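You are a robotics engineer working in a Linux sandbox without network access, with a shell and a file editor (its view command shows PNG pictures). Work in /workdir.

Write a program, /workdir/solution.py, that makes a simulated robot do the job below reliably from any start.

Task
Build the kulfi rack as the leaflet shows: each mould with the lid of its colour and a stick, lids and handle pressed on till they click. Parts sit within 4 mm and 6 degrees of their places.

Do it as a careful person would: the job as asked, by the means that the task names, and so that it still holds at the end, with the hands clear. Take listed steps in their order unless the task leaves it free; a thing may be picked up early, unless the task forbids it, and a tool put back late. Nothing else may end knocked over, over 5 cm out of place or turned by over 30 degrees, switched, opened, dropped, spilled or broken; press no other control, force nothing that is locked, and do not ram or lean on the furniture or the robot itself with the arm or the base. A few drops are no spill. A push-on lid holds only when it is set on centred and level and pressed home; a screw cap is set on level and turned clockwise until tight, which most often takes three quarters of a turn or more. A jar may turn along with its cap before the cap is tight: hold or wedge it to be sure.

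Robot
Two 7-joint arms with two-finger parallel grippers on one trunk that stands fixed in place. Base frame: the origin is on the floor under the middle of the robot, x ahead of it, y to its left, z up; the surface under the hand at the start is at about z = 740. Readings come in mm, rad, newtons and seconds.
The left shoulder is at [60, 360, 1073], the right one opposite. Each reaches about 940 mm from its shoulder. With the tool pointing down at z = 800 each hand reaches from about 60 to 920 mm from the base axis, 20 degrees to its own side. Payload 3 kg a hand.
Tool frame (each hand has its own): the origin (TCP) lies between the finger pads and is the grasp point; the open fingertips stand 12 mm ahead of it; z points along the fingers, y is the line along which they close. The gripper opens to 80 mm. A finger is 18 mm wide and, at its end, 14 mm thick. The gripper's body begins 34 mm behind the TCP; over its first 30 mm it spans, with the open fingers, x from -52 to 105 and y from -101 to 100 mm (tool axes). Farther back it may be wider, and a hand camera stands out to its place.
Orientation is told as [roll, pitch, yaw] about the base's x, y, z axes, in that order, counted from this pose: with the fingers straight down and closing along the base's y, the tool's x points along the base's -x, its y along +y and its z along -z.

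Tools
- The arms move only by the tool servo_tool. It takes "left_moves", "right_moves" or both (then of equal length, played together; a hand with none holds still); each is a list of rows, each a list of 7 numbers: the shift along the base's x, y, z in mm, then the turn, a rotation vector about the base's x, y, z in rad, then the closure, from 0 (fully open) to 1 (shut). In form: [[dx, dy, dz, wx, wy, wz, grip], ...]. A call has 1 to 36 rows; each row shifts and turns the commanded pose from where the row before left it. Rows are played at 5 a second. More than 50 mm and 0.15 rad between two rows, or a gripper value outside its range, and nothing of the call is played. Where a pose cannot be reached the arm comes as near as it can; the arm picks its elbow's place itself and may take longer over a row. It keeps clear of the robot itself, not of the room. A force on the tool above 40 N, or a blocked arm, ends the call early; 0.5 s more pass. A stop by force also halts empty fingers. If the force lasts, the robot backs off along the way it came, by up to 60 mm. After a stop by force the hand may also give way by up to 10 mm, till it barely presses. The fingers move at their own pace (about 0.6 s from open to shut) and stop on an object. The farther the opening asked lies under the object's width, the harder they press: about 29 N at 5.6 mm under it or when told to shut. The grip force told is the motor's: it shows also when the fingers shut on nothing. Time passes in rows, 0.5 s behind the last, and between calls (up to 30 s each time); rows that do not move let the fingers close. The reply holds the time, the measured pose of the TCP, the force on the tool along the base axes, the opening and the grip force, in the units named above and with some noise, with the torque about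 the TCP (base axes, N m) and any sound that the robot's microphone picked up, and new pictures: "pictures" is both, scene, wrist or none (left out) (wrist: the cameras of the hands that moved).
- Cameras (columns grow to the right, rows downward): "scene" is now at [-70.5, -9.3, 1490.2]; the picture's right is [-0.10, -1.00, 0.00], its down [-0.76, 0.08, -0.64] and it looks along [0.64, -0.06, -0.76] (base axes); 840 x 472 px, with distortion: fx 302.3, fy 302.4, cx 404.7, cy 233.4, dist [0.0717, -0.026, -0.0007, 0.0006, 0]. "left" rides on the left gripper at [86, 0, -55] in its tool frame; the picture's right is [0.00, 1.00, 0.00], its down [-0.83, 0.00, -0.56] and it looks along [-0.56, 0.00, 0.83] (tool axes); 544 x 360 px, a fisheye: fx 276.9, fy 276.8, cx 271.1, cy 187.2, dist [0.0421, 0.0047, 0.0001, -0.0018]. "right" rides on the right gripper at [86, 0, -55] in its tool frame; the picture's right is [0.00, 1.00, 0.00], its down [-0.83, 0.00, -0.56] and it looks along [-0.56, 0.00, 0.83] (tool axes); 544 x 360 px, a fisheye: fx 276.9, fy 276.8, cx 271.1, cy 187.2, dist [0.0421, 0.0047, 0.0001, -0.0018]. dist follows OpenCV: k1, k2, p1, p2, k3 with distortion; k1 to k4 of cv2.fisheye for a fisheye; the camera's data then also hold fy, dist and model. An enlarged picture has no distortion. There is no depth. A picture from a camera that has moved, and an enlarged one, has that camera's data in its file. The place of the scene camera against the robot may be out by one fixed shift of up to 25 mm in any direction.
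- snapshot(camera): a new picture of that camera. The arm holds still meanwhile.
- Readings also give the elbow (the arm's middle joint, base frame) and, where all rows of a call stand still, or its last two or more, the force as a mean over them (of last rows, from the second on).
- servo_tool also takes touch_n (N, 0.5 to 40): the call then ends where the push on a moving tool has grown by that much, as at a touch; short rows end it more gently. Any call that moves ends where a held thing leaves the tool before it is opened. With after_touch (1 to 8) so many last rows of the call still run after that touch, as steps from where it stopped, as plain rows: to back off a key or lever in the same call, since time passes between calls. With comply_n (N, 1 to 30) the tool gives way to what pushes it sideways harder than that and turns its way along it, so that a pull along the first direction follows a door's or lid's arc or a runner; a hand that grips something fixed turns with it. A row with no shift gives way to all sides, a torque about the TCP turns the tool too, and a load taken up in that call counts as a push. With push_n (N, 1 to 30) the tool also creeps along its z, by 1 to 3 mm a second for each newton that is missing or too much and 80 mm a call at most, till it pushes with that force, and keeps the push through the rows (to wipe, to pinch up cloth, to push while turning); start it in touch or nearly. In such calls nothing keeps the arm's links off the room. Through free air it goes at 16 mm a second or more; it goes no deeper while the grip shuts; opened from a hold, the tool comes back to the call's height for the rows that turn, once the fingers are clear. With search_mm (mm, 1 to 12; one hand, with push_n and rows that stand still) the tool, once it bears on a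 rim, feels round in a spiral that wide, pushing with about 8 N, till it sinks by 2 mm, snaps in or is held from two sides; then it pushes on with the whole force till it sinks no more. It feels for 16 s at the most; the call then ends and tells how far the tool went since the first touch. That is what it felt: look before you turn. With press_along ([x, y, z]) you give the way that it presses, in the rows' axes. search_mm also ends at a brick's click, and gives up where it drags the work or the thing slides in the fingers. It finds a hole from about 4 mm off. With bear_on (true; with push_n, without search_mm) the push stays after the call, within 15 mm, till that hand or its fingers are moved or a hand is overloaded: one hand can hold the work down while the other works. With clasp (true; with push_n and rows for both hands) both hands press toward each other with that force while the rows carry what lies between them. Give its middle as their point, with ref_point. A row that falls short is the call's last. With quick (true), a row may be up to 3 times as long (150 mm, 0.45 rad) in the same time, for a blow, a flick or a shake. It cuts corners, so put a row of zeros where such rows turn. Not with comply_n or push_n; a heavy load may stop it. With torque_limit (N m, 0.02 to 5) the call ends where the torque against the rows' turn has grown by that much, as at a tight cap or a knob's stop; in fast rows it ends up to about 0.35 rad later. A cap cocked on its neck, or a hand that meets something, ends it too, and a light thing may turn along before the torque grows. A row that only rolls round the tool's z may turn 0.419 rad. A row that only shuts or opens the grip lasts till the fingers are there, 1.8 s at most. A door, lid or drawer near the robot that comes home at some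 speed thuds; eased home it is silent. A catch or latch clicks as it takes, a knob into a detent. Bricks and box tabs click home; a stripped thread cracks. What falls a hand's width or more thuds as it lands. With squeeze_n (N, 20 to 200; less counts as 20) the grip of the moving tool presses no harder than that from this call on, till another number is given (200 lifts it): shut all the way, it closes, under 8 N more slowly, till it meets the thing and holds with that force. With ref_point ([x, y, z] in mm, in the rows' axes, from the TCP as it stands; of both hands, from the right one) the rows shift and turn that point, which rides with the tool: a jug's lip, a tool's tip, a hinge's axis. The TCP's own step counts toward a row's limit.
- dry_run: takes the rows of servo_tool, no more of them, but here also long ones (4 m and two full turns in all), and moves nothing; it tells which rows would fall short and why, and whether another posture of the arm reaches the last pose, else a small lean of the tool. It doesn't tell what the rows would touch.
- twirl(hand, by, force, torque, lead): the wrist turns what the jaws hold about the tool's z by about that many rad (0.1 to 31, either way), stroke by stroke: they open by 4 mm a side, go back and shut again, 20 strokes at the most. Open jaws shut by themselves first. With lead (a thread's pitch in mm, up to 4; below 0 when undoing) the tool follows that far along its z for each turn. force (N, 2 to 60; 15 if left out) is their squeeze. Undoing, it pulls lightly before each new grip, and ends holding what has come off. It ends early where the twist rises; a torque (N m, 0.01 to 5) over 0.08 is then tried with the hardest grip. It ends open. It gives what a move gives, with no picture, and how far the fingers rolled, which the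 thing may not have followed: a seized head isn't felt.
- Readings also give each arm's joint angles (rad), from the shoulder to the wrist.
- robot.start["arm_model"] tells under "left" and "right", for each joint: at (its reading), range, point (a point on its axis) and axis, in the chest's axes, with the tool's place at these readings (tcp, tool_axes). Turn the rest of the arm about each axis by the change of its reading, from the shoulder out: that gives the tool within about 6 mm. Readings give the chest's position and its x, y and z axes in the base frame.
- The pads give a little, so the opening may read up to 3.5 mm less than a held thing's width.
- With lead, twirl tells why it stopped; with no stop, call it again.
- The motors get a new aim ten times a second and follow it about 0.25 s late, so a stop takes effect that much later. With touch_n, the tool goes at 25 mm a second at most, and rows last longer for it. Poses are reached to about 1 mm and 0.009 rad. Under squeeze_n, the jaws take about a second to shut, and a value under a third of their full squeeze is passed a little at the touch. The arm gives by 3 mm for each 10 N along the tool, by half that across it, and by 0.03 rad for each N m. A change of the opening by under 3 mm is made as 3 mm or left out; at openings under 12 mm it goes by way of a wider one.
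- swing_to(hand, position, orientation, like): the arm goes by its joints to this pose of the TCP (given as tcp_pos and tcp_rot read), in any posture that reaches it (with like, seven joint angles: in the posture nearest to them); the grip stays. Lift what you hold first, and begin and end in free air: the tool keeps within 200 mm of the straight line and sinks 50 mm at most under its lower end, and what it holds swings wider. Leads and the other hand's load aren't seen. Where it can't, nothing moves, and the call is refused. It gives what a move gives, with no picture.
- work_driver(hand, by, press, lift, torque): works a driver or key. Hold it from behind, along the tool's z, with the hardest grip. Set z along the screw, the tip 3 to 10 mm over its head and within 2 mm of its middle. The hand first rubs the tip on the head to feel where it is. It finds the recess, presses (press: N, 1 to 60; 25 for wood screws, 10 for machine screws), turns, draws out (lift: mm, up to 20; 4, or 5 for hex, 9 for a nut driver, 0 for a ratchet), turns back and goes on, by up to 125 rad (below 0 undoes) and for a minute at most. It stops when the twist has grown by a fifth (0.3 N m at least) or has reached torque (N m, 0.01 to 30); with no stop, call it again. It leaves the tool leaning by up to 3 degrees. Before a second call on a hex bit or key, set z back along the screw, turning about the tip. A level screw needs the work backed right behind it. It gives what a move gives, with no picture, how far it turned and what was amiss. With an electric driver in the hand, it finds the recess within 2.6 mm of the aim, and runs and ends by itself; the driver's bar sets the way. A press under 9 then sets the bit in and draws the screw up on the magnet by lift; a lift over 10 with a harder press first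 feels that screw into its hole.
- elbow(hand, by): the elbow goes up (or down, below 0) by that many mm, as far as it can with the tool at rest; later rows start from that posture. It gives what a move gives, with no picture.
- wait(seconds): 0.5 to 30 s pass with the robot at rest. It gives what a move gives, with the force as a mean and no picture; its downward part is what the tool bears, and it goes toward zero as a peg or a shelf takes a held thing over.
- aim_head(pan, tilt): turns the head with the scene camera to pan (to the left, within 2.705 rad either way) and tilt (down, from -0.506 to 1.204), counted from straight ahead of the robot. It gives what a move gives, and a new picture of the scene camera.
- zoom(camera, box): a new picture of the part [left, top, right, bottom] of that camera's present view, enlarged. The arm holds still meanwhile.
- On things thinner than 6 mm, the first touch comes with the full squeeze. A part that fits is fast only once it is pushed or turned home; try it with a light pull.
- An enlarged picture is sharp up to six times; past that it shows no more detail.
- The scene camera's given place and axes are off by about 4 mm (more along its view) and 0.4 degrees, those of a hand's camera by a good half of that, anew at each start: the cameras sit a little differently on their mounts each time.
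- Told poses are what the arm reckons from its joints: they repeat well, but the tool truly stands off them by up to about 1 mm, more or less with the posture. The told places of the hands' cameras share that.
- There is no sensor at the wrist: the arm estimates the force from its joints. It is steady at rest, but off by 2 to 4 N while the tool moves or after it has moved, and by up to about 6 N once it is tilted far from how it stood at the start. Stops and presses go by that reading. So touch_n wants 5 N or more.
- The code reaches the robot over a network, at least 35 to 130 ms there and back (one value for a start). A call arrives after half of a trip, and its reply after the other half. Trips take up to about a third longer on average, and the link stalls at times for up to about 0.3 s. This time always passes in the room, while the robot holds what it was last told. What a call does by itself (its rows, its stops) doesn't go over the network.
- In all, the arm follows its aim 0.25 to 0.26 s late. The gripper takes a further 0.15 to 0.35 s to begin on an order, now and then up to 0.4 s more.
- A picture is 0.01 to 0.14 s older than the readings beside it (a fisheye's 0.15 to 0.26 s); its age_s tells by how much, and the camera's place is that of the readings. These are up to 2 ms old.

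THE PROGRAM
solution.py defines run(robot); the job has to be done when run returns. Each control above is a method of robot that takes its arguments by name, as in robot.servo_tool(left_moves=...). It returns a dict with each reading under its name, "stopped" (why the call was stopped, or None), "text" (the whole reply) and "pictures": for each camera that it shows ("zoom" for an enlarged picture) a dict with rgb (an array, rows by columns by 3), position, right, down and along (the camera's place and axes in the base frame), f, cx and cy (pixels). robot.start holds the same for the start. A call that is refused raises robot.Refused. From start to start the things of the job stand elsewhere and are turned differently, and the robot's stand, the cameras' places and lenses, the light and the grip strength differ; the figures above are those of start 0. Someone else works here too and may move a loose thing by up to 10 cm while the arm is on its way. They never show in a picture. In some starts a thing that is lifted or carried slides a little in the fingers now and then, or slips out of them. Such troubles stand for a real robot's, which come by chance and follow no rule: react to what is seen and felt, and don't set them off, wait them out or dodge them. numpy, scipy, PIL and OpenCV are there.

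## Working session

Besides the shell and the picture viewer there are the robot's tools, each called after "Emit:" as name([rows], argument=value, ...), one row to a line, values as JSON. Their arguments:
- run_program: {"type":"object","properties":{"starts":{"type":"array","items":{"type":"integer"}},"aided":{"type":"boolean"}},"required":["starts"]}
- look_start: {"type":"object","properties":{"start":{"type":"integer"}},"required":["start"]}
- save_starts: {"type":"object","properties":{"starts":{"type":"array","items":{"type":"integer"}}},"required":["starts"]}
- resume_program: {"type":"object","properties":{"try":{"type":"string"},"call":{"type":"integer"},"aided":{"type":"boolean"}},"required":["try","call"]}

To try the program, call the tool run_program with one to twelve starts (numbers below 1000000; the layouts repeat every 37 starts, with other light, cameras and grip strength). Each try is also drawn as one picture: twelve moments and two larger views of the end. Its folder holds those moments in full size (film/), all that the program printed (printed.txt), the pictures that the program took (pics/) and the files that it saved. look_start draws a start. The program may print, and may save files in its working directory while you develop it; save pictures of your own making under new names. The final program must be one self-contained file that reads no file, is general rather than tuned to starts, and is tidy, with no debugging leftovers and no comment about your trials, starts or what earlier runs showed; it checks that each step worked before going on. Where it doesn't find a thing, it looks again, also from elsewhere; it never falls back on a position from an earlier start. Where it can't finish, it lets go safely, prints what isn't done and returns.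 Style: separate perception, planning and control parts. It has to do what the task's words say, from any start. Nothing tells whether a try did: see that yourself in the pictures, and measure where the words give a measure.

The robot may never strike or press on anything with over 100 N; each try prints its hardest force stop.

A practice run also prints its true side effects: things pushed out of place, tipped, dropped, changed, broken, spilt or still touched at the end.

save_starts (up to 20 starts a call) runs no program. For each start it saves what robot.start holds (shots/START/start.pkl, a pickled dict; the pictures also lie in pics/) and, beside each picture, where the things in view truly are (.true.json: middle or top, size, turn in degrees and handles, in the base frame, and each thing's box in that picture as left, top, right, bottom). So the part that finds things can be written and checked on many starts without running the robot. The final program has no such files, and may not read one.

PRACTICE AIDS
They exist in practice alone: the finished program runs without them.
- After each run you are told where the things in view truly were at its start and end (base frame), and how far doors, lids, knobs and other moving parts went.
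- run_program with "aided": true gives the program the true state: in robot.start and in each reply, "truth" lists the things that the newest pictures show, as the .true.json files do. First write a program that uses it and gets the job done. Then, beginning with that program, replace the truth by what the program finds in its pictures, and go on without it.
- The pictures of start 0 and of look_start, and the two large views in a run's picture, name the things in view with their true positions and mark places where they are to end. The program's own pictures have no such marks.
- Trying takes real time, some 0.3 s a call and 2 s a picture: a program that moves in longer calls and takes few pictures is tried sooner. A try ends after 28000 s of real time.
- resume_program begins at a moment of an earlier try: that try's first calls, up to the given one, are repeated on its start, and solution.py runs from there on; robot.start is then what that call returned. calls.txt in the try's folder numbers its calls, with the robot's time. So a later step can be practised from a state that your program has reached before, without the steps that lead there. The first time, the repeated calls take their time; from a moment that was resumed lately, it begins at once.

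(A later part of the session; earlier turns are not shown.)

```bash
cd /workdir; cat src/g_job.py
```

```text
# ======================================================================================
# The job
# ======================================================================================

EASY = 60       # the highest cost of a transfer that is taken without looking for a better way


@dataclass(eq=False)
class Seat:
    """A place in the rack, with the things that fit it and the one that was put there.

    It lies on its supports (the base or other seats), that far along the first and at that height.
    """
    name: str
    kind: Kind
    choices: list
    supports: list
    height: float
    along: float = 0.0
    part: Thing = None
    patience: int = 10

    @property
    def bearers(self):
        return [it.part if isinstance(it, Seat) else it for it in self.supports]

    @property
    def ready(self):
        """Whether the bearers are known to be in place."""
        return all(it and not it.lost and (it.carrier or it.shape is BASE) for it in self.bearers)

    def spots(self):
        """Where each bearer meets the part."""
        spots = [it.middle + self.along * facing_away(it.pose)[:3, 0] for it in self.bearers]
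        return [np.r_[spot[:2], TABLE + self.height + self.kind.depth] for spot in spots]

    def pose(self):
        spots = self.spots()
        dx, dy, _ = spots[1] - spots[0] if len(spots) > 1 else self.bearers[0].pose[:3, 0]
        return upright(*np.mean(spots, 0)[:2], TABLE + self.height, np.arctan2(dy, dx))


def leaflet_steps(world):
    """The seats of each step of the leaflet."""
    posts = [Seat(f"{side} post", POSTS, world.all_of(POST), world.all_of(BASE), 10, x)
             for side, x in zip(SIDES, PIN_PLACES)]
    deck = Seat("deck", DECKS, world.all_of(DECK), posts, 58)
    moulds, lids, sticks = [], [], []
    for colour, x in MOULD_PLACES.items():
        moulds.append(Seat(f"{colour} mould", MOULDS, world.all_of(MOULD, colour), [deck], 10, x))
        lids.append(Seat(f"{colour} lid", LIDS, world.all_of(LID, colour), moulds[-1:], 87.5))
        sticks.append(Seat(f"{colour} stick", STICKS, world.all_of(STICK), lids[-1:], 15))
    handle = Seat("handle", HANDLES, world.all_of(HANDLE), [deck], 63)
    return [posts, [deck], moulds, lids, sticks, [handle]]


class Builder:
    """Takes the parts to their seats, step by step, and tries again what did not work."""

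    def __init__(self, robot):
        self.world = World()
        self.crew = Crew(robot, self.world)
        self.observer = Observer(robot, self.crew)
        self.steps, self.failures = [], Counter()

    def build(self):
        self.observer.survey()
        self.steps = leaflet_steps(self.world)
        while seats := self.due_seats():
            seats = [seat for seat in seats if seat.patience > 0 and seat.ready]
            if not seats:
                raise Setback("the next step can't be done")
            self.attempt(seats)

    def due_seats(self):
        """The empty seats of the first step that is not done, once all things are looked for."""
        with contextlib.suppress(Setback):
            self.observer.find_missing()
        for seat in itertools.chain(*self.steps):
            if seat.part and not seat.part.carrier:
                seat.part = None
        empty = [[seat for seat in step if not seat.part] for step in self.steps]
        return next(filter(None, empty), [])

    def attempt(self, seats):
        """Tries to bring one part to one of these seats, or nearer to that."""
        seat, plan = seats[0], None
        try:
            seat, plan = self.choose(seats)
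            if seat.kind is HANDLES and not plan.aside:
                self.measure_ahead(seat)
            self.pick(seat.kind, plan)
            if plan.aside:
                self.put_down(seat.kind, plan.goal)
            else:
                self.put_in(seat)
        except Setback as why:
            print(f"{seat.name}: {why}")
            if plan and not isinstance(why, Slip):
                self.failures[plan.thing, plan.side, plan.grip] += 1
            self.free_hand()
        seat.patience -= 1

    # ------------------------------------------------------------ choosing

    def transfers(self, seat, rests):
        """The transfers that serve a seat, the best first; with rests, also by way of one."""
        seated = [other.part for other in itertools.chain(*self.steps)]
        kind, goal, plans = seat.kind, seat.pose(), []
        for thing in seat.choices:
            if thing not in seated and not thing.lost:
                obstacles = self.crew.obstacles(thing)
                goals = [(0, goal), *(plan_rests(self.world, kind, thing, goal, obstacles)
                                      if rests else ())]
                plans += [plan_transfers(kind, thing, pose, obstacles, self.failures, onward)
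                          for onward, pose in goals]
        return heapq.merge(*plans, key=by_cost)

    def choose(self, seats):
        """The first seat with an easy transfer; failing that, the first with any."""
        for rests, seat in itertools.product((False, True), seats):
            for plan in itertools.islice(self.transfers(seat, rests), 12):
                if plan.cost > EASY and not rests:
                    break
                if self.can_do(seat.kind, plan):
                    return seat, plan
                self.failures[plan.thing, plan.side, plan.grip] += 0.5
        self.crew.untwist()
        raise Setback("no part can be brought there")

    def can_do(self, kind, plan):
        """Whether the arm reaches every pose of a transfer."""
        self.crew.take(plan.side)
        entry, lookout = way_in(plan.thing, plan.pick)
        onward = self.crew.route(entry, raised(plan.place.tool, kind.hover),
                                 replace(plan.thing, pose=plan.hold), plan.thing)
        return self.crew.can_travel(lookout, entry, plan.pick.tool, entry, *onward, plan.place.tool)

    def placing(self, kind, goal, spin=None):
        """A reach that brings the held part to a goal, with this spin or the best."""
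        arm = self.crew.arm
        spun = kind if spin is None else replace(kind, spins=spin[None])
        reaches = plan_placings(arm.side, spun, arm.grip, arm.hold, arm.aim, goal,
                                self.crew.obstacles())
        for reach in itertools.islice(reaches, 8):
            if spin is not None or self.crew.can_travel(raised(reach.tool, kind.hover), reach.tool):
                return reach
        raise Setback(f"the {arm.part.name} can't be set there as it is held")

    # ------------------------------------------------------------ handling

    def measure_ahead(self, seat):
        """Measures a bearer that will hardly show past the held part."""
        if self.observer.look_out(seat.spots()[0], side=self.crew.arm.side):
            self.observer.sight(seat.bearers[0], 6)

    def pick(self, kind, plan):
        arm, thing, grip = self.crew.arm, plan.thing, plan.grip
        arm.opening = max(grip.opening, 50)
        self.crew.travel(way_in(thing, plan.pick)[1])
        self.observer.sight(thing, 8 if thing.carrier else 13)
        reach = next(plan_picks(arm.side, replace(kind, spins=plan.pick.spin[None]), grip,
                                thing.pose, self.crew.obstacles(thing)), None)
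        if reach is None:
            raise Setback(f"the fingers have no room at the {thing.name}")
        try:
            self.reach_in(thing, grip, reach)
            arm.grasp(thing, grip, reach.spin)
        except Setback:
            thing.miss()
            raise
        way = reach.way if reach.way[2] > 0.9 else UP
        arm.way_out = way, shifted(reach.tool, (48 if way is UP else SWEEP) * way)
        arm.withdraw()

    def reach_in(self, thing, grip, reach):
        """Brings the open fingers round a thing; round a thin one, they feel for the table."""
        arm, entry = self.crew.arm, way_in(thing, reach)[0]
        arm.opening = grip.opening
        arm.go_to(entry)
        arm.way_out = reach.way, entry
        if arm.close_in(reach.tool, touch=10, step=5, way=reach.way):
            arm.move(shifted(arm.pose, 0.7 * reach.way), step=5)
        elif plane_gaps(reach.tool, grip.opening)[0] < 1:
            arm.close_in(raised(reach.tool, -4), touch=6, step=1)
            arm.move(raised(arm.pose, 0.7), step=5)
        else:
            arm.go_to(reach.tool, within=0.8)
        if (arm.ahead_of(reach.tool, reach.way) > 3
                and grip.bite(np.linalg.inv(thing.pose @ reach.spin) @ arm.pose) < 1):
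            raise Setback(f"the fingers met something on the way to the {thing.name}")

    def put_in(self, seat):
        """Sets the held part in its seat, lets go and checks that it stays there."""
        arm, thing = self.crew.arm, self.crew.arm.part
        for tries_left in (2, 1, 0):
            try:
                self.observer.find_missing()
                reach = self.hover_over(seat)
                self.insert(seat.kind, reach.tool)
                break
            except Setback as why:
                if not tries_left or isinstance(why, Slip):
                    raise
                print(f"{seat.name}: {why}")
                arm.withdraw()
        self.release(reach, seat.pose())
        if thing.lost or not thing.is_at(seat.pose()):
            raise Setback(f"the {thing.name} did not stay in its seat")
        seat.part, thing.carrier = thing, self.world.all_of(BASE)[0]

    def hover_over(self, seat):
        """Holds the part over its seat and measures both; gives the reach that joins them."""
        if not seat.ready:
            raise Setback("what is to bear it is out of place")
        reach = self.placing(seat.kind, seat.pose())
        self.crew.travel(raised(reach.tool, seat.kind.hover))
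        if seat.kind is HANDLES:
            self.observer.look_at_hold()
            self.observer.check_rack()
        else:
            self.observer.line_up(seat.bearers, seat.spots())
        return self.placing(seat.kind, seat.pose(), reach.spin)

    def insert(self, kind, goal):
        """Lowers the held part into its seat, feeling for it if need be, and presses it home."""
        arm = self.crew.arm
        arm.go_to(raised(goal, kind.depth + 6), within=0.5)
        arm.way_out, arm.snapped = (UP, raised(goal, kind.hover)), False
        if kind.depth < 25 or not arm.close_in(raised(goal, 8), touch=9, step=5):
            arm.close_in(raised(goal, -4), touch=9, step=2)
        if arm.ahead_of(goal) > kind.slack and not (kind.snaps and arm.snapped):
            arm.feel_for_hole(12)
        if arm.ahead_of(goal) > kind.slack + 0.5 and not (kind.snaps and arm.snapped):
            raise Setback(f"the {arm.part.name} does not go in")
        for force in (20, 27, 33) if kind.snaps else ():
            if not arm.snapped:
                arm.close_in(raised(goal, -4 - 0.35 * force), touch=force, step=1.5)
                arm.move(raised(arm.pose, 0.5), step=5)
        if kind.snaps and not arm.snapped:
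            raise Setback(f"the {arm.part.name} does not click")
        arm.move(raised(arm.pose, 0.5), step=5)

    def release(self, reach, pose):
        """Lets the held part go at this pose, draws back and looks where it is."""
        arm, thing = self.crew.arm, self.crew.arm.part
        arm.let_go(pose)
        entry, lookout = way_in(thing, replace(reach, tool=arm.aim))
        arm.way_out = reach.way, entry
        arm.withdraw()
        arm.move(lookout, step=20)
        if not self.observer.sees_in_place(thing):
            thing.miss()
            self.observer.find_missing()

    def put_down(self, kind, pose):
        """Sets the held part down outside the rack."""
        arm = self.crew.arm
        reach = self.placing(kind, pose)
        self.crew.travel(raised(reach.tool, kind.hover))
        self.observer.look_at_hold()
        reach = self.placing(kind, pose, reach.spin)
        arm.go_to(raised(reach.tool, 40))
        arm.way_out = UP, arm.aim
        if not arm.close_in(raised(reach.tool, 6), touch=9, step=5):
            arm.close_in(raised(reach.tool, -4), touch=7, step=2)
        if arm.ahead_of(reach.tool) > 14:
            raise Setback(f"something is in the way of the {arm.part.name}")
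        arm.move(raised(arm.pose, 0.5), step=5)
        self.release(reach, pose)

    def free_hand(self):
        """Draws the working hand back, and puts what it holds where it was or on a free place."""
        arm = self.crew.arm
        with contextlib.suppress(Setback):
            arm.withdraw()
        if arm.part:
            thing, kind = arm.part, KINDS[arm.part.shape]
            free = rest_poses(self.world, kind, thing, thing.pose, self.crew.obstacles())
            for pose in [thing.pose, *itertools.islice(free, 6)]:
                with contextlib.suppress(Setback):
                    if arm.part:
                        self.put_down(kind, pose)
        if arm.part:
            self.put_back()

    def put_back(self):
        """Lowers the held part where it was taken, by touch alone."""
        arm, thing = self.crew.arm, self.crew.arm.part
        with contextlib.suppress(Setback):
            taken_at = thing.pose @ np.linalg.inv(arm.first_hold)
            self.crew.travel(raised(taken_at, KINDS[thing.shape].hover))
        if arm.part:
            with contextlib.suppress(Slip):
                arm.close_in(upright(0, 0, TABLE), touch=8, step=5)
                arm.let_go(arm.carried.pose)
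                thing.miss()
        self.crew.rise()

    def finish(self):
        """Takes the hands away and tells what is left to do."""
        with contextlib.suppress(Setback):
            self.free_hand()
            self.crew.park()
        undone = [seat.name for seat in itertools.chain(*self.steps) if not seat.part]
        if undone or not self.steps:
            print("Not done:", ", ".join(undone) or "the whole rack")
        else:
            print("The rack is built.")


def run(robot):
    builder = Builder(robot)
    try:
        builder.build()
    except Setback as why:
        print("Giving up:", why)
    finally:
        builder.finish()
```

```bash
cd /workdir; sed -n 305,335p src/d_plan.py; cat src/e_control.py
```

```text
@dataclass
class Reach:
    """A tool pose at a part, the way by which the open hand leaves, and the part's spin."""
    cost: float
    tool: np.ndarray
    way: np.ndarray
    spin: np.ndarray


def way_in(thing, reach):
    """The pose from which a hand closes in on a part, and the one from which it looks first."""
    level = reach.tool[2, 3]
    clear = max(thing.points[:, 2].max() - level, 0) + 22 if reach.way is UP else SWEEP
    entry = shifted(reach.tool, clear * reach.way)
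    return entry, raised(entry, max(level + 45 + 0.45 * span_of(thing) - entry[2, 3], 0))


def spun_tools(side, kind, pose, tool_in_part):
    """The tool's poses for all spins of a part at this pose, and their strain, also lifted."""
    tools = pose @ kind.spins @ tool_in_part
    costs = np.maximum(strain(side, tools), strain(side, raised(tools, 90)))
    if kind.shape.round:
        costs[abs(tools[:, 2, 1]) > 0.08] = np.inf
    sight = unit(tools[:, :3, :3] @ HAND_CAMERA + 40 * UP)
    return costs + excess((0.5 - sight[:, 2]) / 0.17), tools


def reach_for(side, grip, obstacles, cost, tool, spin):
    """The reach at this tool pose, by the less crowded of the ways that are open to it."""
# ======================================================================================
# Control
# ======================================================================================

ROWS_PER_CALL = 36
FULL_OPENING = 80.0
EASY_JOINTS = [0.0, -0.2, 0.0, 2.3, 0.0, 1.0, 0.0]


class Setback(Exception):
    """Something did not go as planned; the step can be tried again."""


class Slip(Setback):
    """The held part has left the fingers."""


def call(robot, control, **arguments):
    try:
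        return getattr(robot, control)(**arguments)
    except robot.Refused as why:
        raise Setback(f"{control} was refused: {why}") from why


def row_between(start, goal, closure):
    turn = Rotation.from_matrix(goal[:3, :3] @ start[:3, :3].T).as_rotvec()
    return [float(value) for value in (*(goal[:3, 3] - start[:3, 3]), *turn, closure)]


def zoom_box(view, points, margin, square):
    """The part of the view's picture that lies round these points."""
    size = np.array(view.rgb.shape[1::-1])
    pixels = np.clip(view.project(points), 0, size)
    pad = margin * view.scale(points)[:, None]
    low, high = (pixels - pad).min(0), (pixels + pad).max(0)
    half = np.clip((high - low).max() if square else high - low, 90, size) / 2
    centre = np.clip((low + high) / 2, half, size - half)
    return [int(round(value)) for value in (*(centre - half), *(centre + half))]


class Head:
    """The scene camera. The shift mends its told place."""

    def __init__(self, robot):
        self.robot, self.shift = robot, np.zeros(3)
        self.picture = robot.start["pictures"]["scene"]

    def view(self, picture):
        view = View(picture)
        view.pose = shifted(view.told, self.shift)
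        return view

    def turn(self, by):
        pan, tilt = self.robot.start["head pan, tilt"]
        self.picture = call(self.robot, "aim_head", pan=pan + by, tilt=tilt)["pictures"]["scene"]
        return self.view(self.picture)

    def look(self, points):
        box = zoom_box(self.view(self.picture), points, 0, square=False)
        return self.view(call(self.robot, "zoom", camera="scene", box=box)["pictures"]["zoom"])


class Arm:
    """One arm with its gripper and its camera.

    The aim is the commanded pose. The hold is the pose of the held part in the tool's frame; the
    first hold is what it was as the part was taken. Among the parts, the hand has a way out: a
    direction, and a pose up to which to follow it.
    """

    def __init__(self, robot, side):
        self.robot, self.side = robot, side
        self.part = self.grip = self.hold = self.first_hold = self.way_out = None
        self.read(robot.start)
        self.aim, self.opening, self.snapped = self.pose, FULL_OPENING, False
        self.picture = robot.start["pictures"][side]
        self.mount = np.linalg.inv(self.pose) @ View(self.picture).told
        self.correction = np.eye(4)

    @property
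    def load(self):
        return self.part and replace(self.part, pose=self.hold)

    @property
    def carried(self):
        return self.part and replace(self.part, pose=self.pose @ self.hold)

    @property
    def twisted(self):
        return abs(self.joints[2]) > 75 * DEG or abs(self.joints[4]) > 120 * DEG

    def read(self, reply):
        turn = Rotation.from_euler("xyz", reply[self.side + "_tcp_rot"]).as_rotvec()
        self.pose = make_pose(reply[self.side + "_tcp_pos"], turn) @ FINGERS_DOWN
        self.gap = reply[self.side + "_finger_gap"]
        self.joints = reply[self.side + "_joint angles"]

    def rows(self, poses):
        closure = 1 - self.opening / FULL_OPENING
        rows = [row_between(a, b, closure) for a, b in zip([self.aim, *poses], poses)]
        return {self.side + "_moves": rows}

    def legs(self, corners, length, turn, gently=False):
        return [pose for start, goal in zip([self.aim, *corners], corners)
                for pose in in_steps(self.side, start, goal, length, turn, gently)]

    def play(self, poses, **options):
        """Commands these poses one after the other; tells why it stopped early, if it did."""
        for first in range(0, len(poses), ROWS_PER_CALL):
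            chunk = poses[first:first + ROWS_PER_CALL]
            reply = call(self.robot, "servo_tool", **self.rows(chunk), **options)
            self.read(reply)
            stopped = reply["stopped"]
            self.aim = self.pose if stopped or "push_n" in options else chunk[-1]
            self.snapped |= any(line.startswith("heard") and "snap" in line
                                for line in reply["text"].splitlines())
            self.check_grip(stopped or "")
            if stopped:
                return stopped
        return None

    def check_grip(self, stopped):
        if self.part and (self.gap < 0.8 * self.grip.width - 1 or "left the tool" in stopped):
            self.part.lost_at = self.carried.middle
            name, self.part, self.opening = self.part.name, None, self.grip.opening
            raise Slip(f"the {name} slipped out of the fingers")

    def move(self, *corners, step):
        """Moves through free air; gives how far the arm then is from its aim."""
        stopped = self.play(self.legs(corners, step, step / 320, gently=True) + [corners[-1]])
        if stopped:
            raise Setback(f"the {self.side} arm was stopped: {stopped}")
        miss = np.linalg.norm(self.pose[:3, 3] - self.aim[:3, 3])
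        self.aim, = between(self.side, self.aim, self.pose, [1.0 if miss > 1.5 else 0.3])
        return miss

    def go_to(self, goal, within=1.0):
        """Moves straight to a pose and corrects what is left, sideways above all."""
        for _ in range(3):
            self.move(goal, step=20)
            miss = self.pose[:3, 3] - goal[:3, 3]
            if np.linalg.norm(miss * (1, 1, 0.4)) < within:
                return
        if np.linalg.norm(miss) > 3:
            raise Setback(f"the {self.side} arm falls short of its goal")

    def ahead_of(self, pose, way=UP):
        """How far the tool stands from a pose, counted along a way."""
        return (self.pose[:3, 3] - pose[:3, 3]) @ way

    def close_in(self, goal, touch, step, way=UP):
        """Goes against a way till it is level with the goal or bears with that force."""
        length = (self.aim[:3, 3] - goal[:3, 3]) @ way
        depths = np.linspace(0, length, int(max(length, 0) / step) + 2)[1:]
        return self.play([shifted(self.aim, -depth * way) for depth in depths], touch_n=touch)

    def feel_for_hole(self, push):
        """Feels round in a spiral till the held part sinks."""
        self.play([self.aim] * 3, push_n=push, search_mm=4, press_along=[0, 0, -1])

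    def withdraw(self):
        """Leaves by the way out."""
        if self.way_out:
            way, end = self.way_out
            self.move(shifted(self.aim, max(-self.ahead_of(end, way), 0) * way), step=13)
            self.way_out = None

    def set_fingers(self, opening):
        self.opening = opening
        self.play([self.aim] * 3)

    def grasp(self, thing, grip, spin):
        """Shuts the fingers on a thing, which draws it to the middle between them."""
        self.set_fingers(0)
        if abs(self.gap - grip.width) > min(4, grip.width / 2):
            gap = self.gap
            self.set_fingers(grip.opening)
            raise Setback(f"the fingers closed to {gap:.0f} mm, not on the {thing.name}")
        self.part, self.grip, self.hold = thing, grip, np.linalg.inv(self.pose) @ thing.pose
        self.hold[1, 3] -= min(carry(self.hold @ spin, grip.line), key=np.linalg.norm)[1]
        self.first_hold, thing.carrier = self.hold, None

    def let_go(self, pose):
        """Opens the fingers; the part is expected to come to rest at this pose."""
        self.part.pose, self.part = pose, None
        self.set_fingers(self.grip.opening)

    def swing(self, position):
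        """Swings to a place, fingers down, and into an easy posture."""
        self.read(call(self.robot, "swing_to", hand=self.side, position=position,
                       orientation=[0, 0, 0], like=EASY_JOINTS))
        self.aim = self.pose

    def reaches(self, corners):
        """Whether the arm can follow a way, as far as a dry run tells."""
        length = 80
        while len(poses := self.legs(corners, length, length / 250)) > ROWS_PER_CALL:
            length *= 1.2
        return "short" not in call(self.robot, "dry_run", **self.rows(poses))["text"]

    def view(self, picture):
        return View(picture, self.correction, [Fingers(self.pose, self.gap)])

    def outlook(self):
        """The camera as it stands now, with no new picture."""
        view = self.view(self.picture)
        view.pose = self.pose @ self.mount @ self.correction
        return view

    def look(self, points=None, margin=8):
        """An enlarged picture of these points, or the whole picture."""
        if points is None:
            return self.view(call(self.robot, "snapshot", camera=self.side)["pictures"][self.side])
        box = zoom_box(self.outlook(), points, margin, square=True)
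        return self.view(call(self.robot, "zoom", camera=self.side, box=box)["pictures"]["zoom"])


def parking(side):
    return make_pose((360, 460 * SIDES[side], 1400)) @ FINGERS_DOWN


class Crew:
    """Both arms. One works at a time, while the other waits out of its way."""

    def __init__(self, robot, world):
        self.world = world
        self.arms = {side: Arm(robot, side) for side in SIDES}
        self.arm = self.arms["left"]

    def obstacles(self, thing=None):
        return Obstacles(self.world, thing, self.arm.part)

    def route(self, start, goal, load=None, thing=None):
        """The corners of a clear way for the working arm, with a thing as its load or without."""
        return plan_route(self.arm.side, start, goal, self.obstacles(thing),
                          max(self.arm.opening, self.arm.gap), load or self.arm.load)

    def travel(self, goal):
        """Takes the working hand to a pose; with no load, it arrives in an easy posture."""
        arm = self.arm
        arm.withdraw()
        miss = arm.move(*self.route(arm.aim, goal), step=28 if arm.part else 42)
        if arm.twisted and not arm.part:
            self.untwist()
            miss = arm.move(*self.route(arm.aim, goal), step=42)
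        if miss > 8:
            raise Setback(f"the {arm.side} arm falls short of its goal")

    def can_travel(self, goal, *beyond):
        return self.arm.reaches([*self.route(self.arm.aim, goal), *beyond])

    def rise(self):
        """Lifts the working hand above all things."""
        self.arm.withdraw()
        self.arm.move(raised(self.arm.aim, max(1130 - self.arm.aim[2, 3], 0)), step=42)

    def untwist(self):
        """Swings the working arm into an easy posture, in the free air before the robot."""
        arm, place = self.arm, [450, 220 * SIDES[self.arm.side], 1140]
        self.rise()
        arm.move(shifted(arm.aim, place - arm.aim[:3, 3]), step=42)
        with contextlib.suppress(Setback):
            arm.swing(place)

    def park(self):
        """Takes the working arm out of the way."""
        arm, goal = self.arm, parking(self.arm.side)
        if np.linalg.norm(arm.pose[:3, 3] - goal[:3, 3]) > 20:
            arm.withdraw()
            if arm.twisted or not self.can_travel(goal):
                self.untwist()
            self.travel(goal)

    def clear_view(self):
        """Parks both arms, high over things that are not known yet."""
        for arm in self.arms.values():
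            self.arm = arm
            self.rise()
            self.park()

    def take(self, side):
        """Makes the arm of this side the working one."""
        if side != self.arm.side:
            self.park()
            self.arm = self.arms[side]
        if self.arm.twisted and not self.arm.part:
            self.untwist()
        return self.arm
```

```bash
cd /workdir; cat src/f_watch.py
```

```text
# ======================================================================================
# Keeping track of the things
# ======================================================================================

SURE = 0.52         # the least quality of a fit that ends a first search
FOUND = 0.35        # the least quality that counts as seeing a thing where it should be
LIKELY = 0.2        # the least quality that is worth a closer look


class Observer:
    """Keeps the world up to date by taking the cameras to the things."""

    def __init__(self, robot, crew):
        self.robot, self.crew, self.world = robot, crew, crew.world
        self.head = Head(robot)
        self.searches = Counter()

    def blockers(self, thing):
        """What may hide some of this thing."""
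        arm = self.crew.arm
        standing = self.world.blockers(thing, arm.part, *self.world.riders(thing))
        return standing + [arm.carried] * (arm.part not in (None, thing))

    # ------------------------------------------------------------ the first overview

    def survey(self):
        self.crew.clear_view()
        if not any(self.sketch(self.head.turn(by)) for by in (0, 0.35, -0.35)):
            raise Setback("the deck, the base or the leaflet is not to be seen")
        self.world.mark_out()
        deck, = self.world.all_of(DECK)
        sides = sorted(SIDES, key=lambda side: np.linalg.norm(deck.middle - shoulder_of(side)))
        for side in sides[::-1]:
            self.calibrate(side, deck)
        self.review([thing for thing in self.world.things if thing.is_loose and thing is not deck])

    def sketch(self, whole):
        """Fills the world from the scene camera; tells whether it shows the main things."""
        world, deck = self.world, Thing("deck", DECK, ON_TABLE)
        world.things.clear()
        fits = find(whole, deck, STANCES[DECK][0], (550, 50), 600, height=25)
        if not fits:
            return False
        deck.pose = facing_away(fits[0].pose)
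        views = self.table_views(deck.pose)
        fit = measure(views[1:2], deck, ray_freedom(deck, views[1]))
        error = TABLE + DECK_STAND[2] - fit.pose[2, 3]
        self.head.shift += error * UP
        whole, *views = [self.head.view(view.picture) for view in (whole, *views)]
        tray = upright(*fit.pose[:2, 3], TABLE, yaw_of(fit.pose))
        world.add("tray", TRAY, tray)
        world.add("deck", DECK, tray @ make_pose(DECK_STAND))
        world.add("handle", HANDLE, tray @ make_pose(HANDLE_STAND))

        base = world.add("base", BASE, tray @ make_pose((0, 160, 0)))
        self.discover(base, views[1:2], 200)
        base.pose = facing_away(base.pose)
        leaflet = world.add("leaflet", LEAFLET, base.pose @ make_pose((-50, 130, 0)))
        self.discover(leaflet, [whole], 220)
        world.add("prop", LEAFLET_PROP, leaflet.pose)
        world.wall = find_wall(views[2], leaflet.pose)

        holder = world.add("holder", HOLDER, base.pose)
        for name, shape, stands in (("post", POST, POST_STANDS), ("stick", STICK, STICK_STANDS)):
            for stand in stands:
                world.add(name, shape, holder.pose @ make_pose(stand), carrier=holder)
        self.discover(holder, views, 560)
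        for (name, shape), colour in itertools.product((("mould", MOULD), ("lid", LID)),
                                                       MOULD_PLACES):
            self.discover(world.add(f"{colour} {name}", shape, base.pose, colour), views, 600)
        return fit.quality > FOUND and not base.lost and not leaflet.lost

    def table_views(self, tray):
        """Enlarged pictures of the table left of, behind and right of the tray."""
        return [self.head.look(carry(tray, spread(along, (-130, 480), (-10, 120))))
                for along in ((-520, -40), (-260, 260), (40, 520))]

    def discover(self, thing, views, radius):
        """Looks for a thing, standing as it does at the start, within a radius of its pose."""
        whole, others = self.world.assembly(thing), self.blockers(thing)
        fits = best_of(fit for view in views for fit in find(
            view, whole, STANCES[thing.shape][0], thing.pose[:3, 3], radius, others))
        if fits and fits[0].quality > LIKELY:
            self.world.move(thing, fits[0].pose)
        else:
            thing.lost_at = thing.middle

    def calibrate(self, side, deck):
        """Looks at the deck from several sides, to learn how a hand's camera sits.

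        This also tells how far off the scene camera has seen everything.
        """
        arm, eyes, sightings = self.crew.take(side), [], []
        while len(sightings) < 4 and self.look_out(deck.middle, eyes, side):
            view = arm.look(deck.points, 20)
            eyes.append(view.eye)
            guess = replace(deck, pose=sightings[-1][1]) if sightings else deck
            reach = 8 if sightings else 28
            freedom = Freedom(guess.pose, (reach, reach, 6 * bool(sightings), 0, 0, 0.02),
                              (40, 40, 8, 0.01, 0.02, 0.1))
            fit = measure([view], guess, freedom, self.blockers(deck))
            if fit.quality > 0.5:
                sightings.append((view, fit.pose))
        if len(sightings) > 1:
            arm.correction, pose = calibrate(sightings, deck.pose[2, 3])
            shift = pose[:3, 3] - deck.pose[:3, 3]
            self.head.shift += shift
            self.world.shift(shift)
            deck.pose = pose

    # ------------------------------------------------------------ looking closely

    def look_out(self, point, eyes=(), side=None):
        """Takes a hand to where its camera sees a point, from another side than these eyes."""
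        arm = self.crew.arm
        if side or arm.part:
            sides = {side or arm.side: 0}
        else:
            sides = {other: 5 * (other != arm.side) for other in SIDES}
        blockers = [thing for thing in self.world.blockers(arm.part)
                    if np.linalg.norm(thing.middle - point) > 15]
        lookouts = plan_lookouts(point, sides, self.crew.obstacles(), blockers, eyes, FULL_OPENING,
                                 arm.load)
        for lookout in itertools.islice(lookouts, 12):
            arm = self.crew.take(lookout.side)
            if self.crew.can_travel(lookout.tool):
                arm.withdraw()
                arm.opening = arm.opening if arm.part else FULL_OPENING
                self.crew.travel(lookout.tool)
                return True
        return False

    def in_sight(self, thing):
        view = self.crew.arm.outlook()
        return (np.linalg.norm(thing.middle - view.eye) < 380
                and view.shows(view.project(thing.points), 12).all()
                and hidden_share(view, thing, self.blockers(thing)) < 0.15)

    def sight(self, thing, reach, view=None, focus=None):
        """Measures a thing that should be within reach of its pose, or notes that it is missing."""
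        whole = self.world.assembly(thing)
        view = view or self.crew.arm.look(whole.points, reach + 2)
        fit = measure([view], whole, standing_freedom(whole, reach, focus), self.blockers(thing))
        if fit.quality < FOUND:
            thing.miss()
            raise Setback(f"the {thing.name} is not where it was")
        self.world.move(thing, fit.pose)

    def review(self, things):
        """Measures these things one by one, always the nearest next."""
        things = [thing for thing in things if not thing.lost]
        while things:
            tool = self.crew.arm.pose[:3, 3]
            things.sort(key=lambda it: (not self.in_sight(it), np.linalg.norm(it.middle - tool)))
            thing = things.pop(0)
            if self.in_sight(thing) or self.look_out(thing.middle):
                with contextlib.suppress(Setback):
                    self.sight(thing, 13)

    def measure_hold(self, views):
        """Measures how the held part sits between the fingers."""
        arm, others = self.crew.arm, self.blockers(self.crew.arm.part)
        fit, wider = [measure(views, replace(arm.part, pose=arm.pose @ hold),
                              held_freedom(arm.pose, slide), others, tries=5)
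                      for hold, slide in ((arm.hold, 1), (arm.first_hold, 3))]
        if wider.support > 1.45 * fit.support:
            fit = wider
        if fit.quality < FOUND:
            raise Setback(f"the {arm.part.name} does not show between the fingers")
        arm.hold = np.linalg.inv(arm.pose) @ fit.pose

    def look_at_hold(self):
        """Measures the hold by as much of the held part as the camera shows."""
        arm = self.crew.arm
        points, view = arm.carried.points, arm.outlook()
        near = np.linalg.norm(points - arm.pose[:3, 3], axis=1) < 50
        self.measure_hold([arm.look(points[near | view.shows(view.project(points), 20)])])

    def line_up(self, bearers, spots):
        """Measures the held part and the things that are to bear it in the same pictures."""
        arm, views = self.crew.arm, []
        for bearer, spot in zip(bearers, spots):
            held, below = arm.carried.points, bearer.points
            views.append(arm.look(np.vstack([
                held[np.linalg.norm((held - spot)[:, :2], axis=1) < 60],
                below[np.linalg.norm(below - spot, axis=1) < 45]])))
        self.measure_hold(views)
        for bearer, spot, view in zip(bearers, spots, views):
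            if view.shows(view.project(spot)):
                self.sight(bearer, 8, view, spot)

    def check_rack(self):
        """Makes sure that the rack has not been moved, by the part of it that shows best."""
        view, parts = self.crew.arm.outlook(), self.world.riders(*self.world.all_of(BASE))
        hidden = [hidden_share(view, part, self.blockers(part)) for part in parts]
        if min(hidden) < 0.3:
            self.sight(parts[np.argmin(hidden)], 8)

    def sees_in_place(self, thing):
        """Whether the hand's camera shows a thing at its pose."""
        view = self.crew.arm.look(thing.points)
        fit = measure([view], thing, seated_freedom(thing), self.blockers(thing))
        return fit.quality > FOUND and thing.is_at(fit.pose)

    # ------------------------------------------------------------ searching

    def find_missing(self):
        """Searches for the missing things, and then checks what they may have knocked against."""
        while missing := [thing for thing in self.world.things
                          if thing.lost_at is not None and self.searches[thing] < 2]:
            thing = min(missing, key=lambda it: it.carrier is not None)
            self.searches[thing] += 1
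            places, last_try = [thing.middle, thing.lost_at], self.searches[thing] == 2
            if self.locate(thing, FOUND if last_try or thing.shape is HOLDER else SURE):
                del self.searches[thing]
                if np.linalg.norm(thing.middle - places[0]) > 10:
                    self.review(self.world.loose_near([*places, thing.middle], thing,
                                                      self.crew.arm.part))
            elif last_try:
                for rider in self.world.riders(thing):
                    rider.carrier = None

    def locate(self, thing, enough):
        """Searches for a thing till two views from different sides agree on it well enough."""
        call(self.robot, "wait", seconds=2)
        whole = self.world.assembly(thing)
        for view, centre, radius in self.search_views(thing.lost_at):
            others = self.blockers(thing)
            for fit in guess(view, whole, STANCES[thing.shape], centre, radius, others)[:2]:
                if fit.quality > LIKELY:
                    fit = self.inspect(thing, fit)
                if fit.quality > enough and not is_taken(replace(thing, pose=fit.pose), others):
                    if not thing.is_at(fit.pose):
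                        thing.carrier = None
                    self.world.move(thing, fit.pose)
                    return True
        return False

    def search_views(self, place):
        """Yields views with the circle to search in each: at the place first, then everywhere."""
        eyes, place = [], np.r_[place[:2], TABLE + 20]
        while len(eyes) < 3 and self.look_out(place, eyes):
            view = self.crew.arm.look()
            eyes.append(view.eye)
            yield view, place, 150 + 40 * len(eyes)
        if not self.crew.arm.part:
            self.crew.park()
            for view in self.table_views(self.world.all_of(TRAY)[0].pose):
                yield view, place, 700
        for centre in self.world.grid(place, 170):
            if self.look_out(centre):
                yield self.crew.arm.look(), centre, 190

    def inspect(self, thing, fit):
        """Checks a guess by close views from two sides."""
        whole, views = replace(self.world.assembly(thing), pose=fit.pose), []
        while len(views) < 2 and self.look_out(whole.middle, [view.eye for view in views]):
            views.append(self.crew.arm.look(whole.points, 25))
            if len(views) == 1:
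                fit = measure(views, whole, resting_freedom(whole, 16), self.blockers(thing))
                whole = replace(whole, pose=fit.pose)
                if fit.quality < LIKELY:
                    return fit
        return confirm(views, whole, self.blockers(thing)) if views else Fit(fit.pose)
```

```bash
cd /workdir; cat src/c_find.py
```

```text
# ======================================================================================
# Perception: finding a part anywhere in a picture
# ======================================================================================

@dataclass(eq=False)
class Stance:
    """A way for a part to rest, and the colours that it then shows.

    Each probe is (points of the part, colour, whether they should have it); no colour means the
    part's own. The part looks the same again after the given turn about the vertical. With no
    turn it is round, and its points are given with x toward the camera.
    """
    rest: np.ndarray
    probes: list
    turn: float = 0.0

    def at(self, height):
        """The same stance on something of this height."""
        return replace(self, rest=raised(self.rest, height))


def resting(shape, turn=(0, 0, 0)):
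    """The pose of a shape that is turned so and rests on the table over the origin."""
    thing = Thing("", shape, make_pose(turn=turn))
    balls = thing.balls()
    lowest = (balls[:, 2] - balls[:, 3]).min() if any(turn) else 0
    return shifted(thing.pose, (*-thing.middle[:2], TABLE - lowest))


def on_leaflet(xs, heights):
    return np.array([(x, h * np.sin(LEAFLET_LEAN), h * np.cos(LEAFLET_LEAN))
                     for x in xs for h in heights])


def handle_tipped(angle):
    return Stance(resting(HANDLE, (angle * DEG, 0, 0)), [
        (spread((-36, -12, 12, 36), [0], [BAR_HEIGHT]), "red", True),
        (np.vstack([spread(PIN_PLACES, [0], (7, 15)), [(0, 0, BAR_HEIGHT)]]), "red", True),
        (spread((-60, 60), [0], [BAR_HEIGHT]), "red", False)], 2 * np.pi if angle else np.pi)


ON_TABLE = upright(0, 0, TABLE)
ON_SIDE = (0, np.pi / 2, 0)

DECK_FLAT = Stance(ON_TABLE, [
    (spread((-108, 0, 108), (-17, 17), [5]), "pale", True),
    (spread(MOULD_PLACES.values(), (-6, 6), [4]), "pale", False),
    (spread((-130, -54, 54, 130), (-19, 19), [5]), "pale", True),
    (np.vstack([spread((-100, 0, 100), (-38, 38), [3]), spread((-148, 148), (-15, 15), [3])]),
     "pale", False)], np.pi)
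BASE_FLAT = Stance(ON_TABLE, [
    (spread((-100, 0, 100), (-30, 30), [10]), "pale", True),
    (spread((-128, -81, -27, 27, 81, 128), (-28, 0, 28), [10]), "pale", True),
    (spread((-100, -35, 35, 100), (-53, 53), [8]), "pale", False),
    (spread((-150, 150), (-25, 25), [8]), "pale", False)], np.pi)
HOLDER_FULL = Stance(ON_TABLE, [
    *[(stand + spread([0], [0], (22, 29, 36)), "black", True) for stand in POST_STANDS],
    (spread((-58, -12, 0, 12, 58), (-12, 12), [37]), "black", False)], 2 * np.pi)
LEAFLET_STANDING = Stance(ON_TABLE, [
    (on_leaflet((-195, -10, 195), [8]), "pale", True),
    (spread((-190, -120, -40, 40, 120, 190), [-14], [0]), "pale", False),
    (on_leaflet((-200, 200), (25, 60, 100, 150, 220)), "pale", True),
    (np.vstack([on_leaflet((-224, 224), [4]), spread((-224, 224), [-8], [0])]), "pale", False)],
    2 * np.pi)
POST_STANDING = Stance(ON_TABLE, [
    (spread([6], (-4, 4), (22, 30, 38)), "black", True),
    (spread([0], (-17, 17), (22, 38)), "black", False)])
POST_LYING = Stance(resting(POST, ON_SIDE), [
    (spread([-3], (-3, 3), (21, 32, 43)), "black", True),
    (spread([0], (-17, 17), (21, 32, 43)), "black", False)], 2 * np.pi)
MOULD_STANDING = Stance(ON_TABLE, [
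    (circle(11, 85, 9)[0], "", True),
    (np.array([(19, 0, 70), (16.5, 9.5, 70), (16.5, -9.5, 70)]), "", True),
    (spread([16], (-5, 0, 5), (25, 42)), "", False),
    (np.vstack([spread((-8, 4), (-29, 29), [85]), [(-30, 0, 85)]]), "", False)])
MOULD_LYING = Stance(resting(MOULD, (0, np.pi / 2 - np.arctan(6.7 / 85), 0)), [
    (np.vstack([spread([-19], [0], (61, 69)), spread([-15], (-12, 12), (61, 69))]), "", True),
    (np.vstack([spread([-15], (-6, 0, 6), (8, 22, 36, 50)), [(-20, 0, 80)]]), "pale", True),
    (spread([0], (-31, 31), (20, 65)), "", False)], 2 * np.pi)
LID_FLAT = Stance(ON_TABLE, [
    (circle(17, 12, 9)[0], "", True),
    (np.vstack([spread((-8, 8), (-31, 31), [6]), [(31, 0, 0), (-31, 0, 12)]]), "", False)])
LID_OVERTURNED = Stance(resting(LID, (np.pi, 0, 0)), [
    (circle(17, 0, 9)[0], "", True),
    (np.vstack([spread((-8, 8), (-31, 31), [6]), [(33, 0, 12), (-31, 0, 0)]]), "", False)])
LID_ON_EDGE = Stance(resting(LID, ON_SIDE), [
    (np.vstack([spread([-12], (-17, 17), [6]), spread([-22], (-7, 7), [6])]), "", True),
    (np.vstack([spread([0], (-33, 33), [6]), spread([0], [0], (-26, 38))]), "", False)], 2 * np.pi)
STICK_LYING = Stance(resting(STICK, ON_SIDE), [
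    (spread([0], [0], (8, 62, 117)), "straw", True),
    (spread([0], [0], np.linspace(5, 120, 12)), "straw", True),
    (spread([0], [0], (-16, -9, 134, 141)), "straw", False)], np.pi)
HANDLE_STANDING, HANDLE_LYING = handle_tipped(0), handle_tipped(90)

# The stances in which each shape is looked for; the first is the one that it has at the start.
STANCES = {
    BASE: [BASE_FLAT], HOLDER: [HOLDER_FULL], LEAFLET: [LEAFLET_STANDING], TRAY: [],
    DECK: [DECK_FLAT.at(DECK_STAND[2]), DECK_FLAT],
    POST: [POST_STANDING.at(8), POST_LYING],
    MOULD: [MOULD_STANDING, MOULD_LYING],
    LID: [LID_FLAT, LID_OVERTURNED, LID_ON_EDGE],
    STICK: [STICK_LYING],
    HANDLE: [HANDLE_STANDING.at(HANDLE_STAND[2]), HANDLE_STANDING.at(40), HANDLE_LYING,
             HANDLE_LYING.at(14), *[handle_tipped(angle).at(4) for angle in (20, 40, 60, 75)]]}


def span_of(thing):
    """How far a thing reaches out sideways from its middle."""
    return np.linalg.norm((thing.points - thing.middle)[:, :2], axis=1).max()


def colour_score(view, stance, colour, x, y, yaw):
    """For each place and turn, how well the colours there match the stance's probes."""
    score, live = np.ones(len(x)), np.arange(len(x))
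    for points, paint, wanted in stance.probes:
        cos, sin = np.cos(yaw[live, None]), np.sin(yaw[live, None])
        px, py, pz = carry(stance.rest, points).T
        world = np.stack(np.broadcast_arrays(x[live, None] + cos * px - sin * py,
                                             y[live, None] + sin * px + cos * py, pz), -1)
        pixels = np.rint(view.project(world)).astype(int)
        shown = view.shows(pixels, 0)
        pixels[~shown] = 0
        share = view.paint(paint or colour)[pixels[..., 1], pixels[..., 0]]
        score[live] *= np.where(shown, share if wanted else 1 - share, 0.4 * (not wanted)).mean(1)
        live = live[score[live] > 0.15]
    return np.where(score > 0.15, score, 0)


def spot(view, thing, stance, centre, radius):
    """Yields the likeliest poses of a thing near the centre, judged by colour alone."""
    span = span_of(replace(thing, pose=stance.rest))
    step = 3.5 if span < 100 else 6.0
    x, y = np.mgrid[-radius:radius:step, -radius:radius:step].reshape(2, -1)
    x, y = np.array([x, y])[:, np.hypot(x, y) < radius] + np.array(centre)[:2, None]
    if stance.turn:
        yaws = np.arange(0, stance.turn, 1.2 * step / span)
        scores = np.array([colour_score(view, stance, thing.colour, x, y, np.full(len(x), yaw))
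                           for yaw in yaws])
    else:
        yaws = np.arctan2(view.eye[1] - y, view.eye[0] - x)
        scores = colour_score(view, stance, thing.colour, x, y, yaws)[None]
    turns, places = np.nonzero(scores)
    scores = scores[turns, places]
    x, y, yaws = x[places], y[places], yaws[turns if stance.turn else places]
    while scores.any():
        best = scores.argmax()
        yield scores[best], upright(x[best], y[best], 0, yaws[best]) @ stance.rest
        same = np.hypot(x - x[best], y - y[best]) < 20
        scores[same & (abs(wrap(yaws - yaws[best])) < np.pi / 2)] = 0


def resting_freedom(thing, reach, height=0.3):
    """Freedom of a thing that rests on something: it may lie off sideways and be turned."""
    spins = thing.shape.round and abs(thing.pose[2, 2]) > 0.98
    turn = 0 if spins else min(reach / span_of(thing), 0.3)
    return Freedom(make_pose(thing.middle), (reach, reach, height * (height > 2), 0, 0, turn),
                   (2 * reach, 2 * reach, height, 0.002, 0.002, 2 * turn + 1e-3))


def standing_freedom(thing, reach, focus=None):
    """The same for a known thing: a stick may lean, and a long part counts most at the focus."""
    if thing.shape is STICK and abs(thing.pose[2, 2]) > 0.9:
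        return Freedom(make_pose(thing.middle + 52 * UP), (reach, reach, 0, 0.03, 0.03, 0),
                       (2 * reach, 2 * reach, 0.3, 0.03, 0.03, 1e-3))
    if focus is not None and not thing.shape.round:
        return Freedom(make_pose(focus), (reach, reach, 0, 0, 0, 0.02),
                       (2 * reach, 2 * reach, 0.3, 0.002, 0.002, 0.03))
    return resting_freedom(thing, reach)


def seated_freedom(thing):
    """Freedom of a thing that was just set down, and may stand high or lean."""
    freedom = standing_freedom(thing, 4)
    return replace(freedom, ranges=(4, 4, 4, *freedom.ranges[3:]),
                   sigmas=(4, 4, 2, 0.03, 0.03, freedom.sigmas[5]))


def held_freedom(tool, slide):
    """Freedom of a thing between the fingers: it may slide and swivel along the pads."""
    return Freedom(tool, np.array((4, 0, 7, 0, 0.12, 0)) * slide,
                   (1.5 * slide ** 2, 0.8, 1.5 * slide ** 2, 0.01 * slide, 0.05 * slide ** 2, 0.01))


def ray_freedom(thing, view):
    """Freedom of a thing whose distance from the camera is told by its size alone."""
    frame = shifted(view.pose, thing.middle - view.eye)
    return Freedom(frame, (4, 4, 35, 0, 0, 0), (20, 20, 60, 0.007, 0.007, 0.02))


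def loose_freedom(thing, view):
    """Freedom of a thing that one view has shown, and that may lean or lie on something."""
    ray = unit(view.eye - thing.middle)
    across = unit(np.cross(thing.pose[:3, 2 if thing.shape.round else 0], ray))
    frame = make_pose(thing.middle)
    frame[:3, :3] = np.c_[across, np.cross(ray, across), ray]
    dip = min(16 / thing.shape.radius, 0.4)
    return Freedom(frame, (0, 0, 20, dip, 0.25 * (not thing.shape.round), 0),
                   (8, 8, 25, 0.4, 0.05 if thing.shape.round else 0.4, 0.2))


def hidden_share(view, thing, others):
    """How much of a thing's upper side lies behind other things or outside the view."""
    top = thing.points[thing.points[:, 2] >= np.median(thing.points[:, 2]) - 0.1][::3]
    rays = view.rays_from(top)
    hidden = [other.contains(rays).any(1) for other in [*others, *view.fingers]]
    return np.any([~view.shows(view.project(top)), *hidden], axis=0).mean()


def is_taken(thing, others):
    """Whether another thing is known to be at this thing's place."""
    return any(np.linalg.norm(other.middle - thing.middle) < 14 for other in others
               if other.shape is thing.shape or other.colour == thing.colour != "")


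def find(view, thing, stance, centre, radius, others=(), height=0.3):
    """Where the view may show the thing near the centre, the best fit first."""
    fits = []
    for colours, pose in itertools.islice(spot(view, thing, stance, centre, radius), 25):
        there = replace(thing, pose=pose)
        if len(fits) == 6 or any(fit.quality > 0.9 * colours ** 0.5 for fit in fits):
            break
        if hidden_share(view, there, others) < 0.6 and not is_taken(there, others):
            freedom = resting_freedom(there, 10, height)
            fit = measure([view], there, freedom, others, tries=1 + (stance.turn > 0))
            fits.append(Fit(fit.pose, fit.quality * colours ** 0.5))
    return best_of(fits)


def best_of(fits):
    return sorted(fits, key=lambda fit: -fit.quality)


def guess(view, thing, stances, centre, radius, others):
    """Where the view may show a missing thing: near its last pose, or in any stance."""
    fits = [measure([view], thing, standing_freedom(thing, reach), others)
            for reach in (12, 110)[:1 + (not thing.shape.round)]]
    fits = [fit for fit in fits if not is_taken(replace(thing, pose=fit.pose), others)]
    for stance in stances:
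        fits += find(view, thing, stance, centre, radius, others)
    return best_of(fits)


def confirm(views, thing, others):
    """Fits a guess from the first view to all views: as it was if that holds, else freely."""
    rested = measure(views, thing, resting_freedom(thing, 4), others, tries=1)
    loose = measure(views, thing, loose_freedom(thing, views[0]), others)
    return loose if loose.quality > rested.quality + 0.06 else rested


def find_wall(view, leaflet):
    """The pale wall behind the leaflet, which stands where the table ends."""
    depths = np.arange(160, 300, 2)
    points = carry(leaflet, spread(np.arange(260, 331, 10), depths, [0]))
    pixels = np.rint(view.project(points)).astype(int)
    shown = view.shows(pixels, 0)
    pixels[~shown] = 0
    pale = np.where(shown, view.paint("pale")[pixels[:, 1], pixels[:, 0]], 1)
    depth = depths[np.argmax(pale.reshape(-1, len(depths)).mean(0) > 0.5)]
    return leaflet @ make_pose((0, depth - 4, 0), (np.pi / 2, 0, 0))
```

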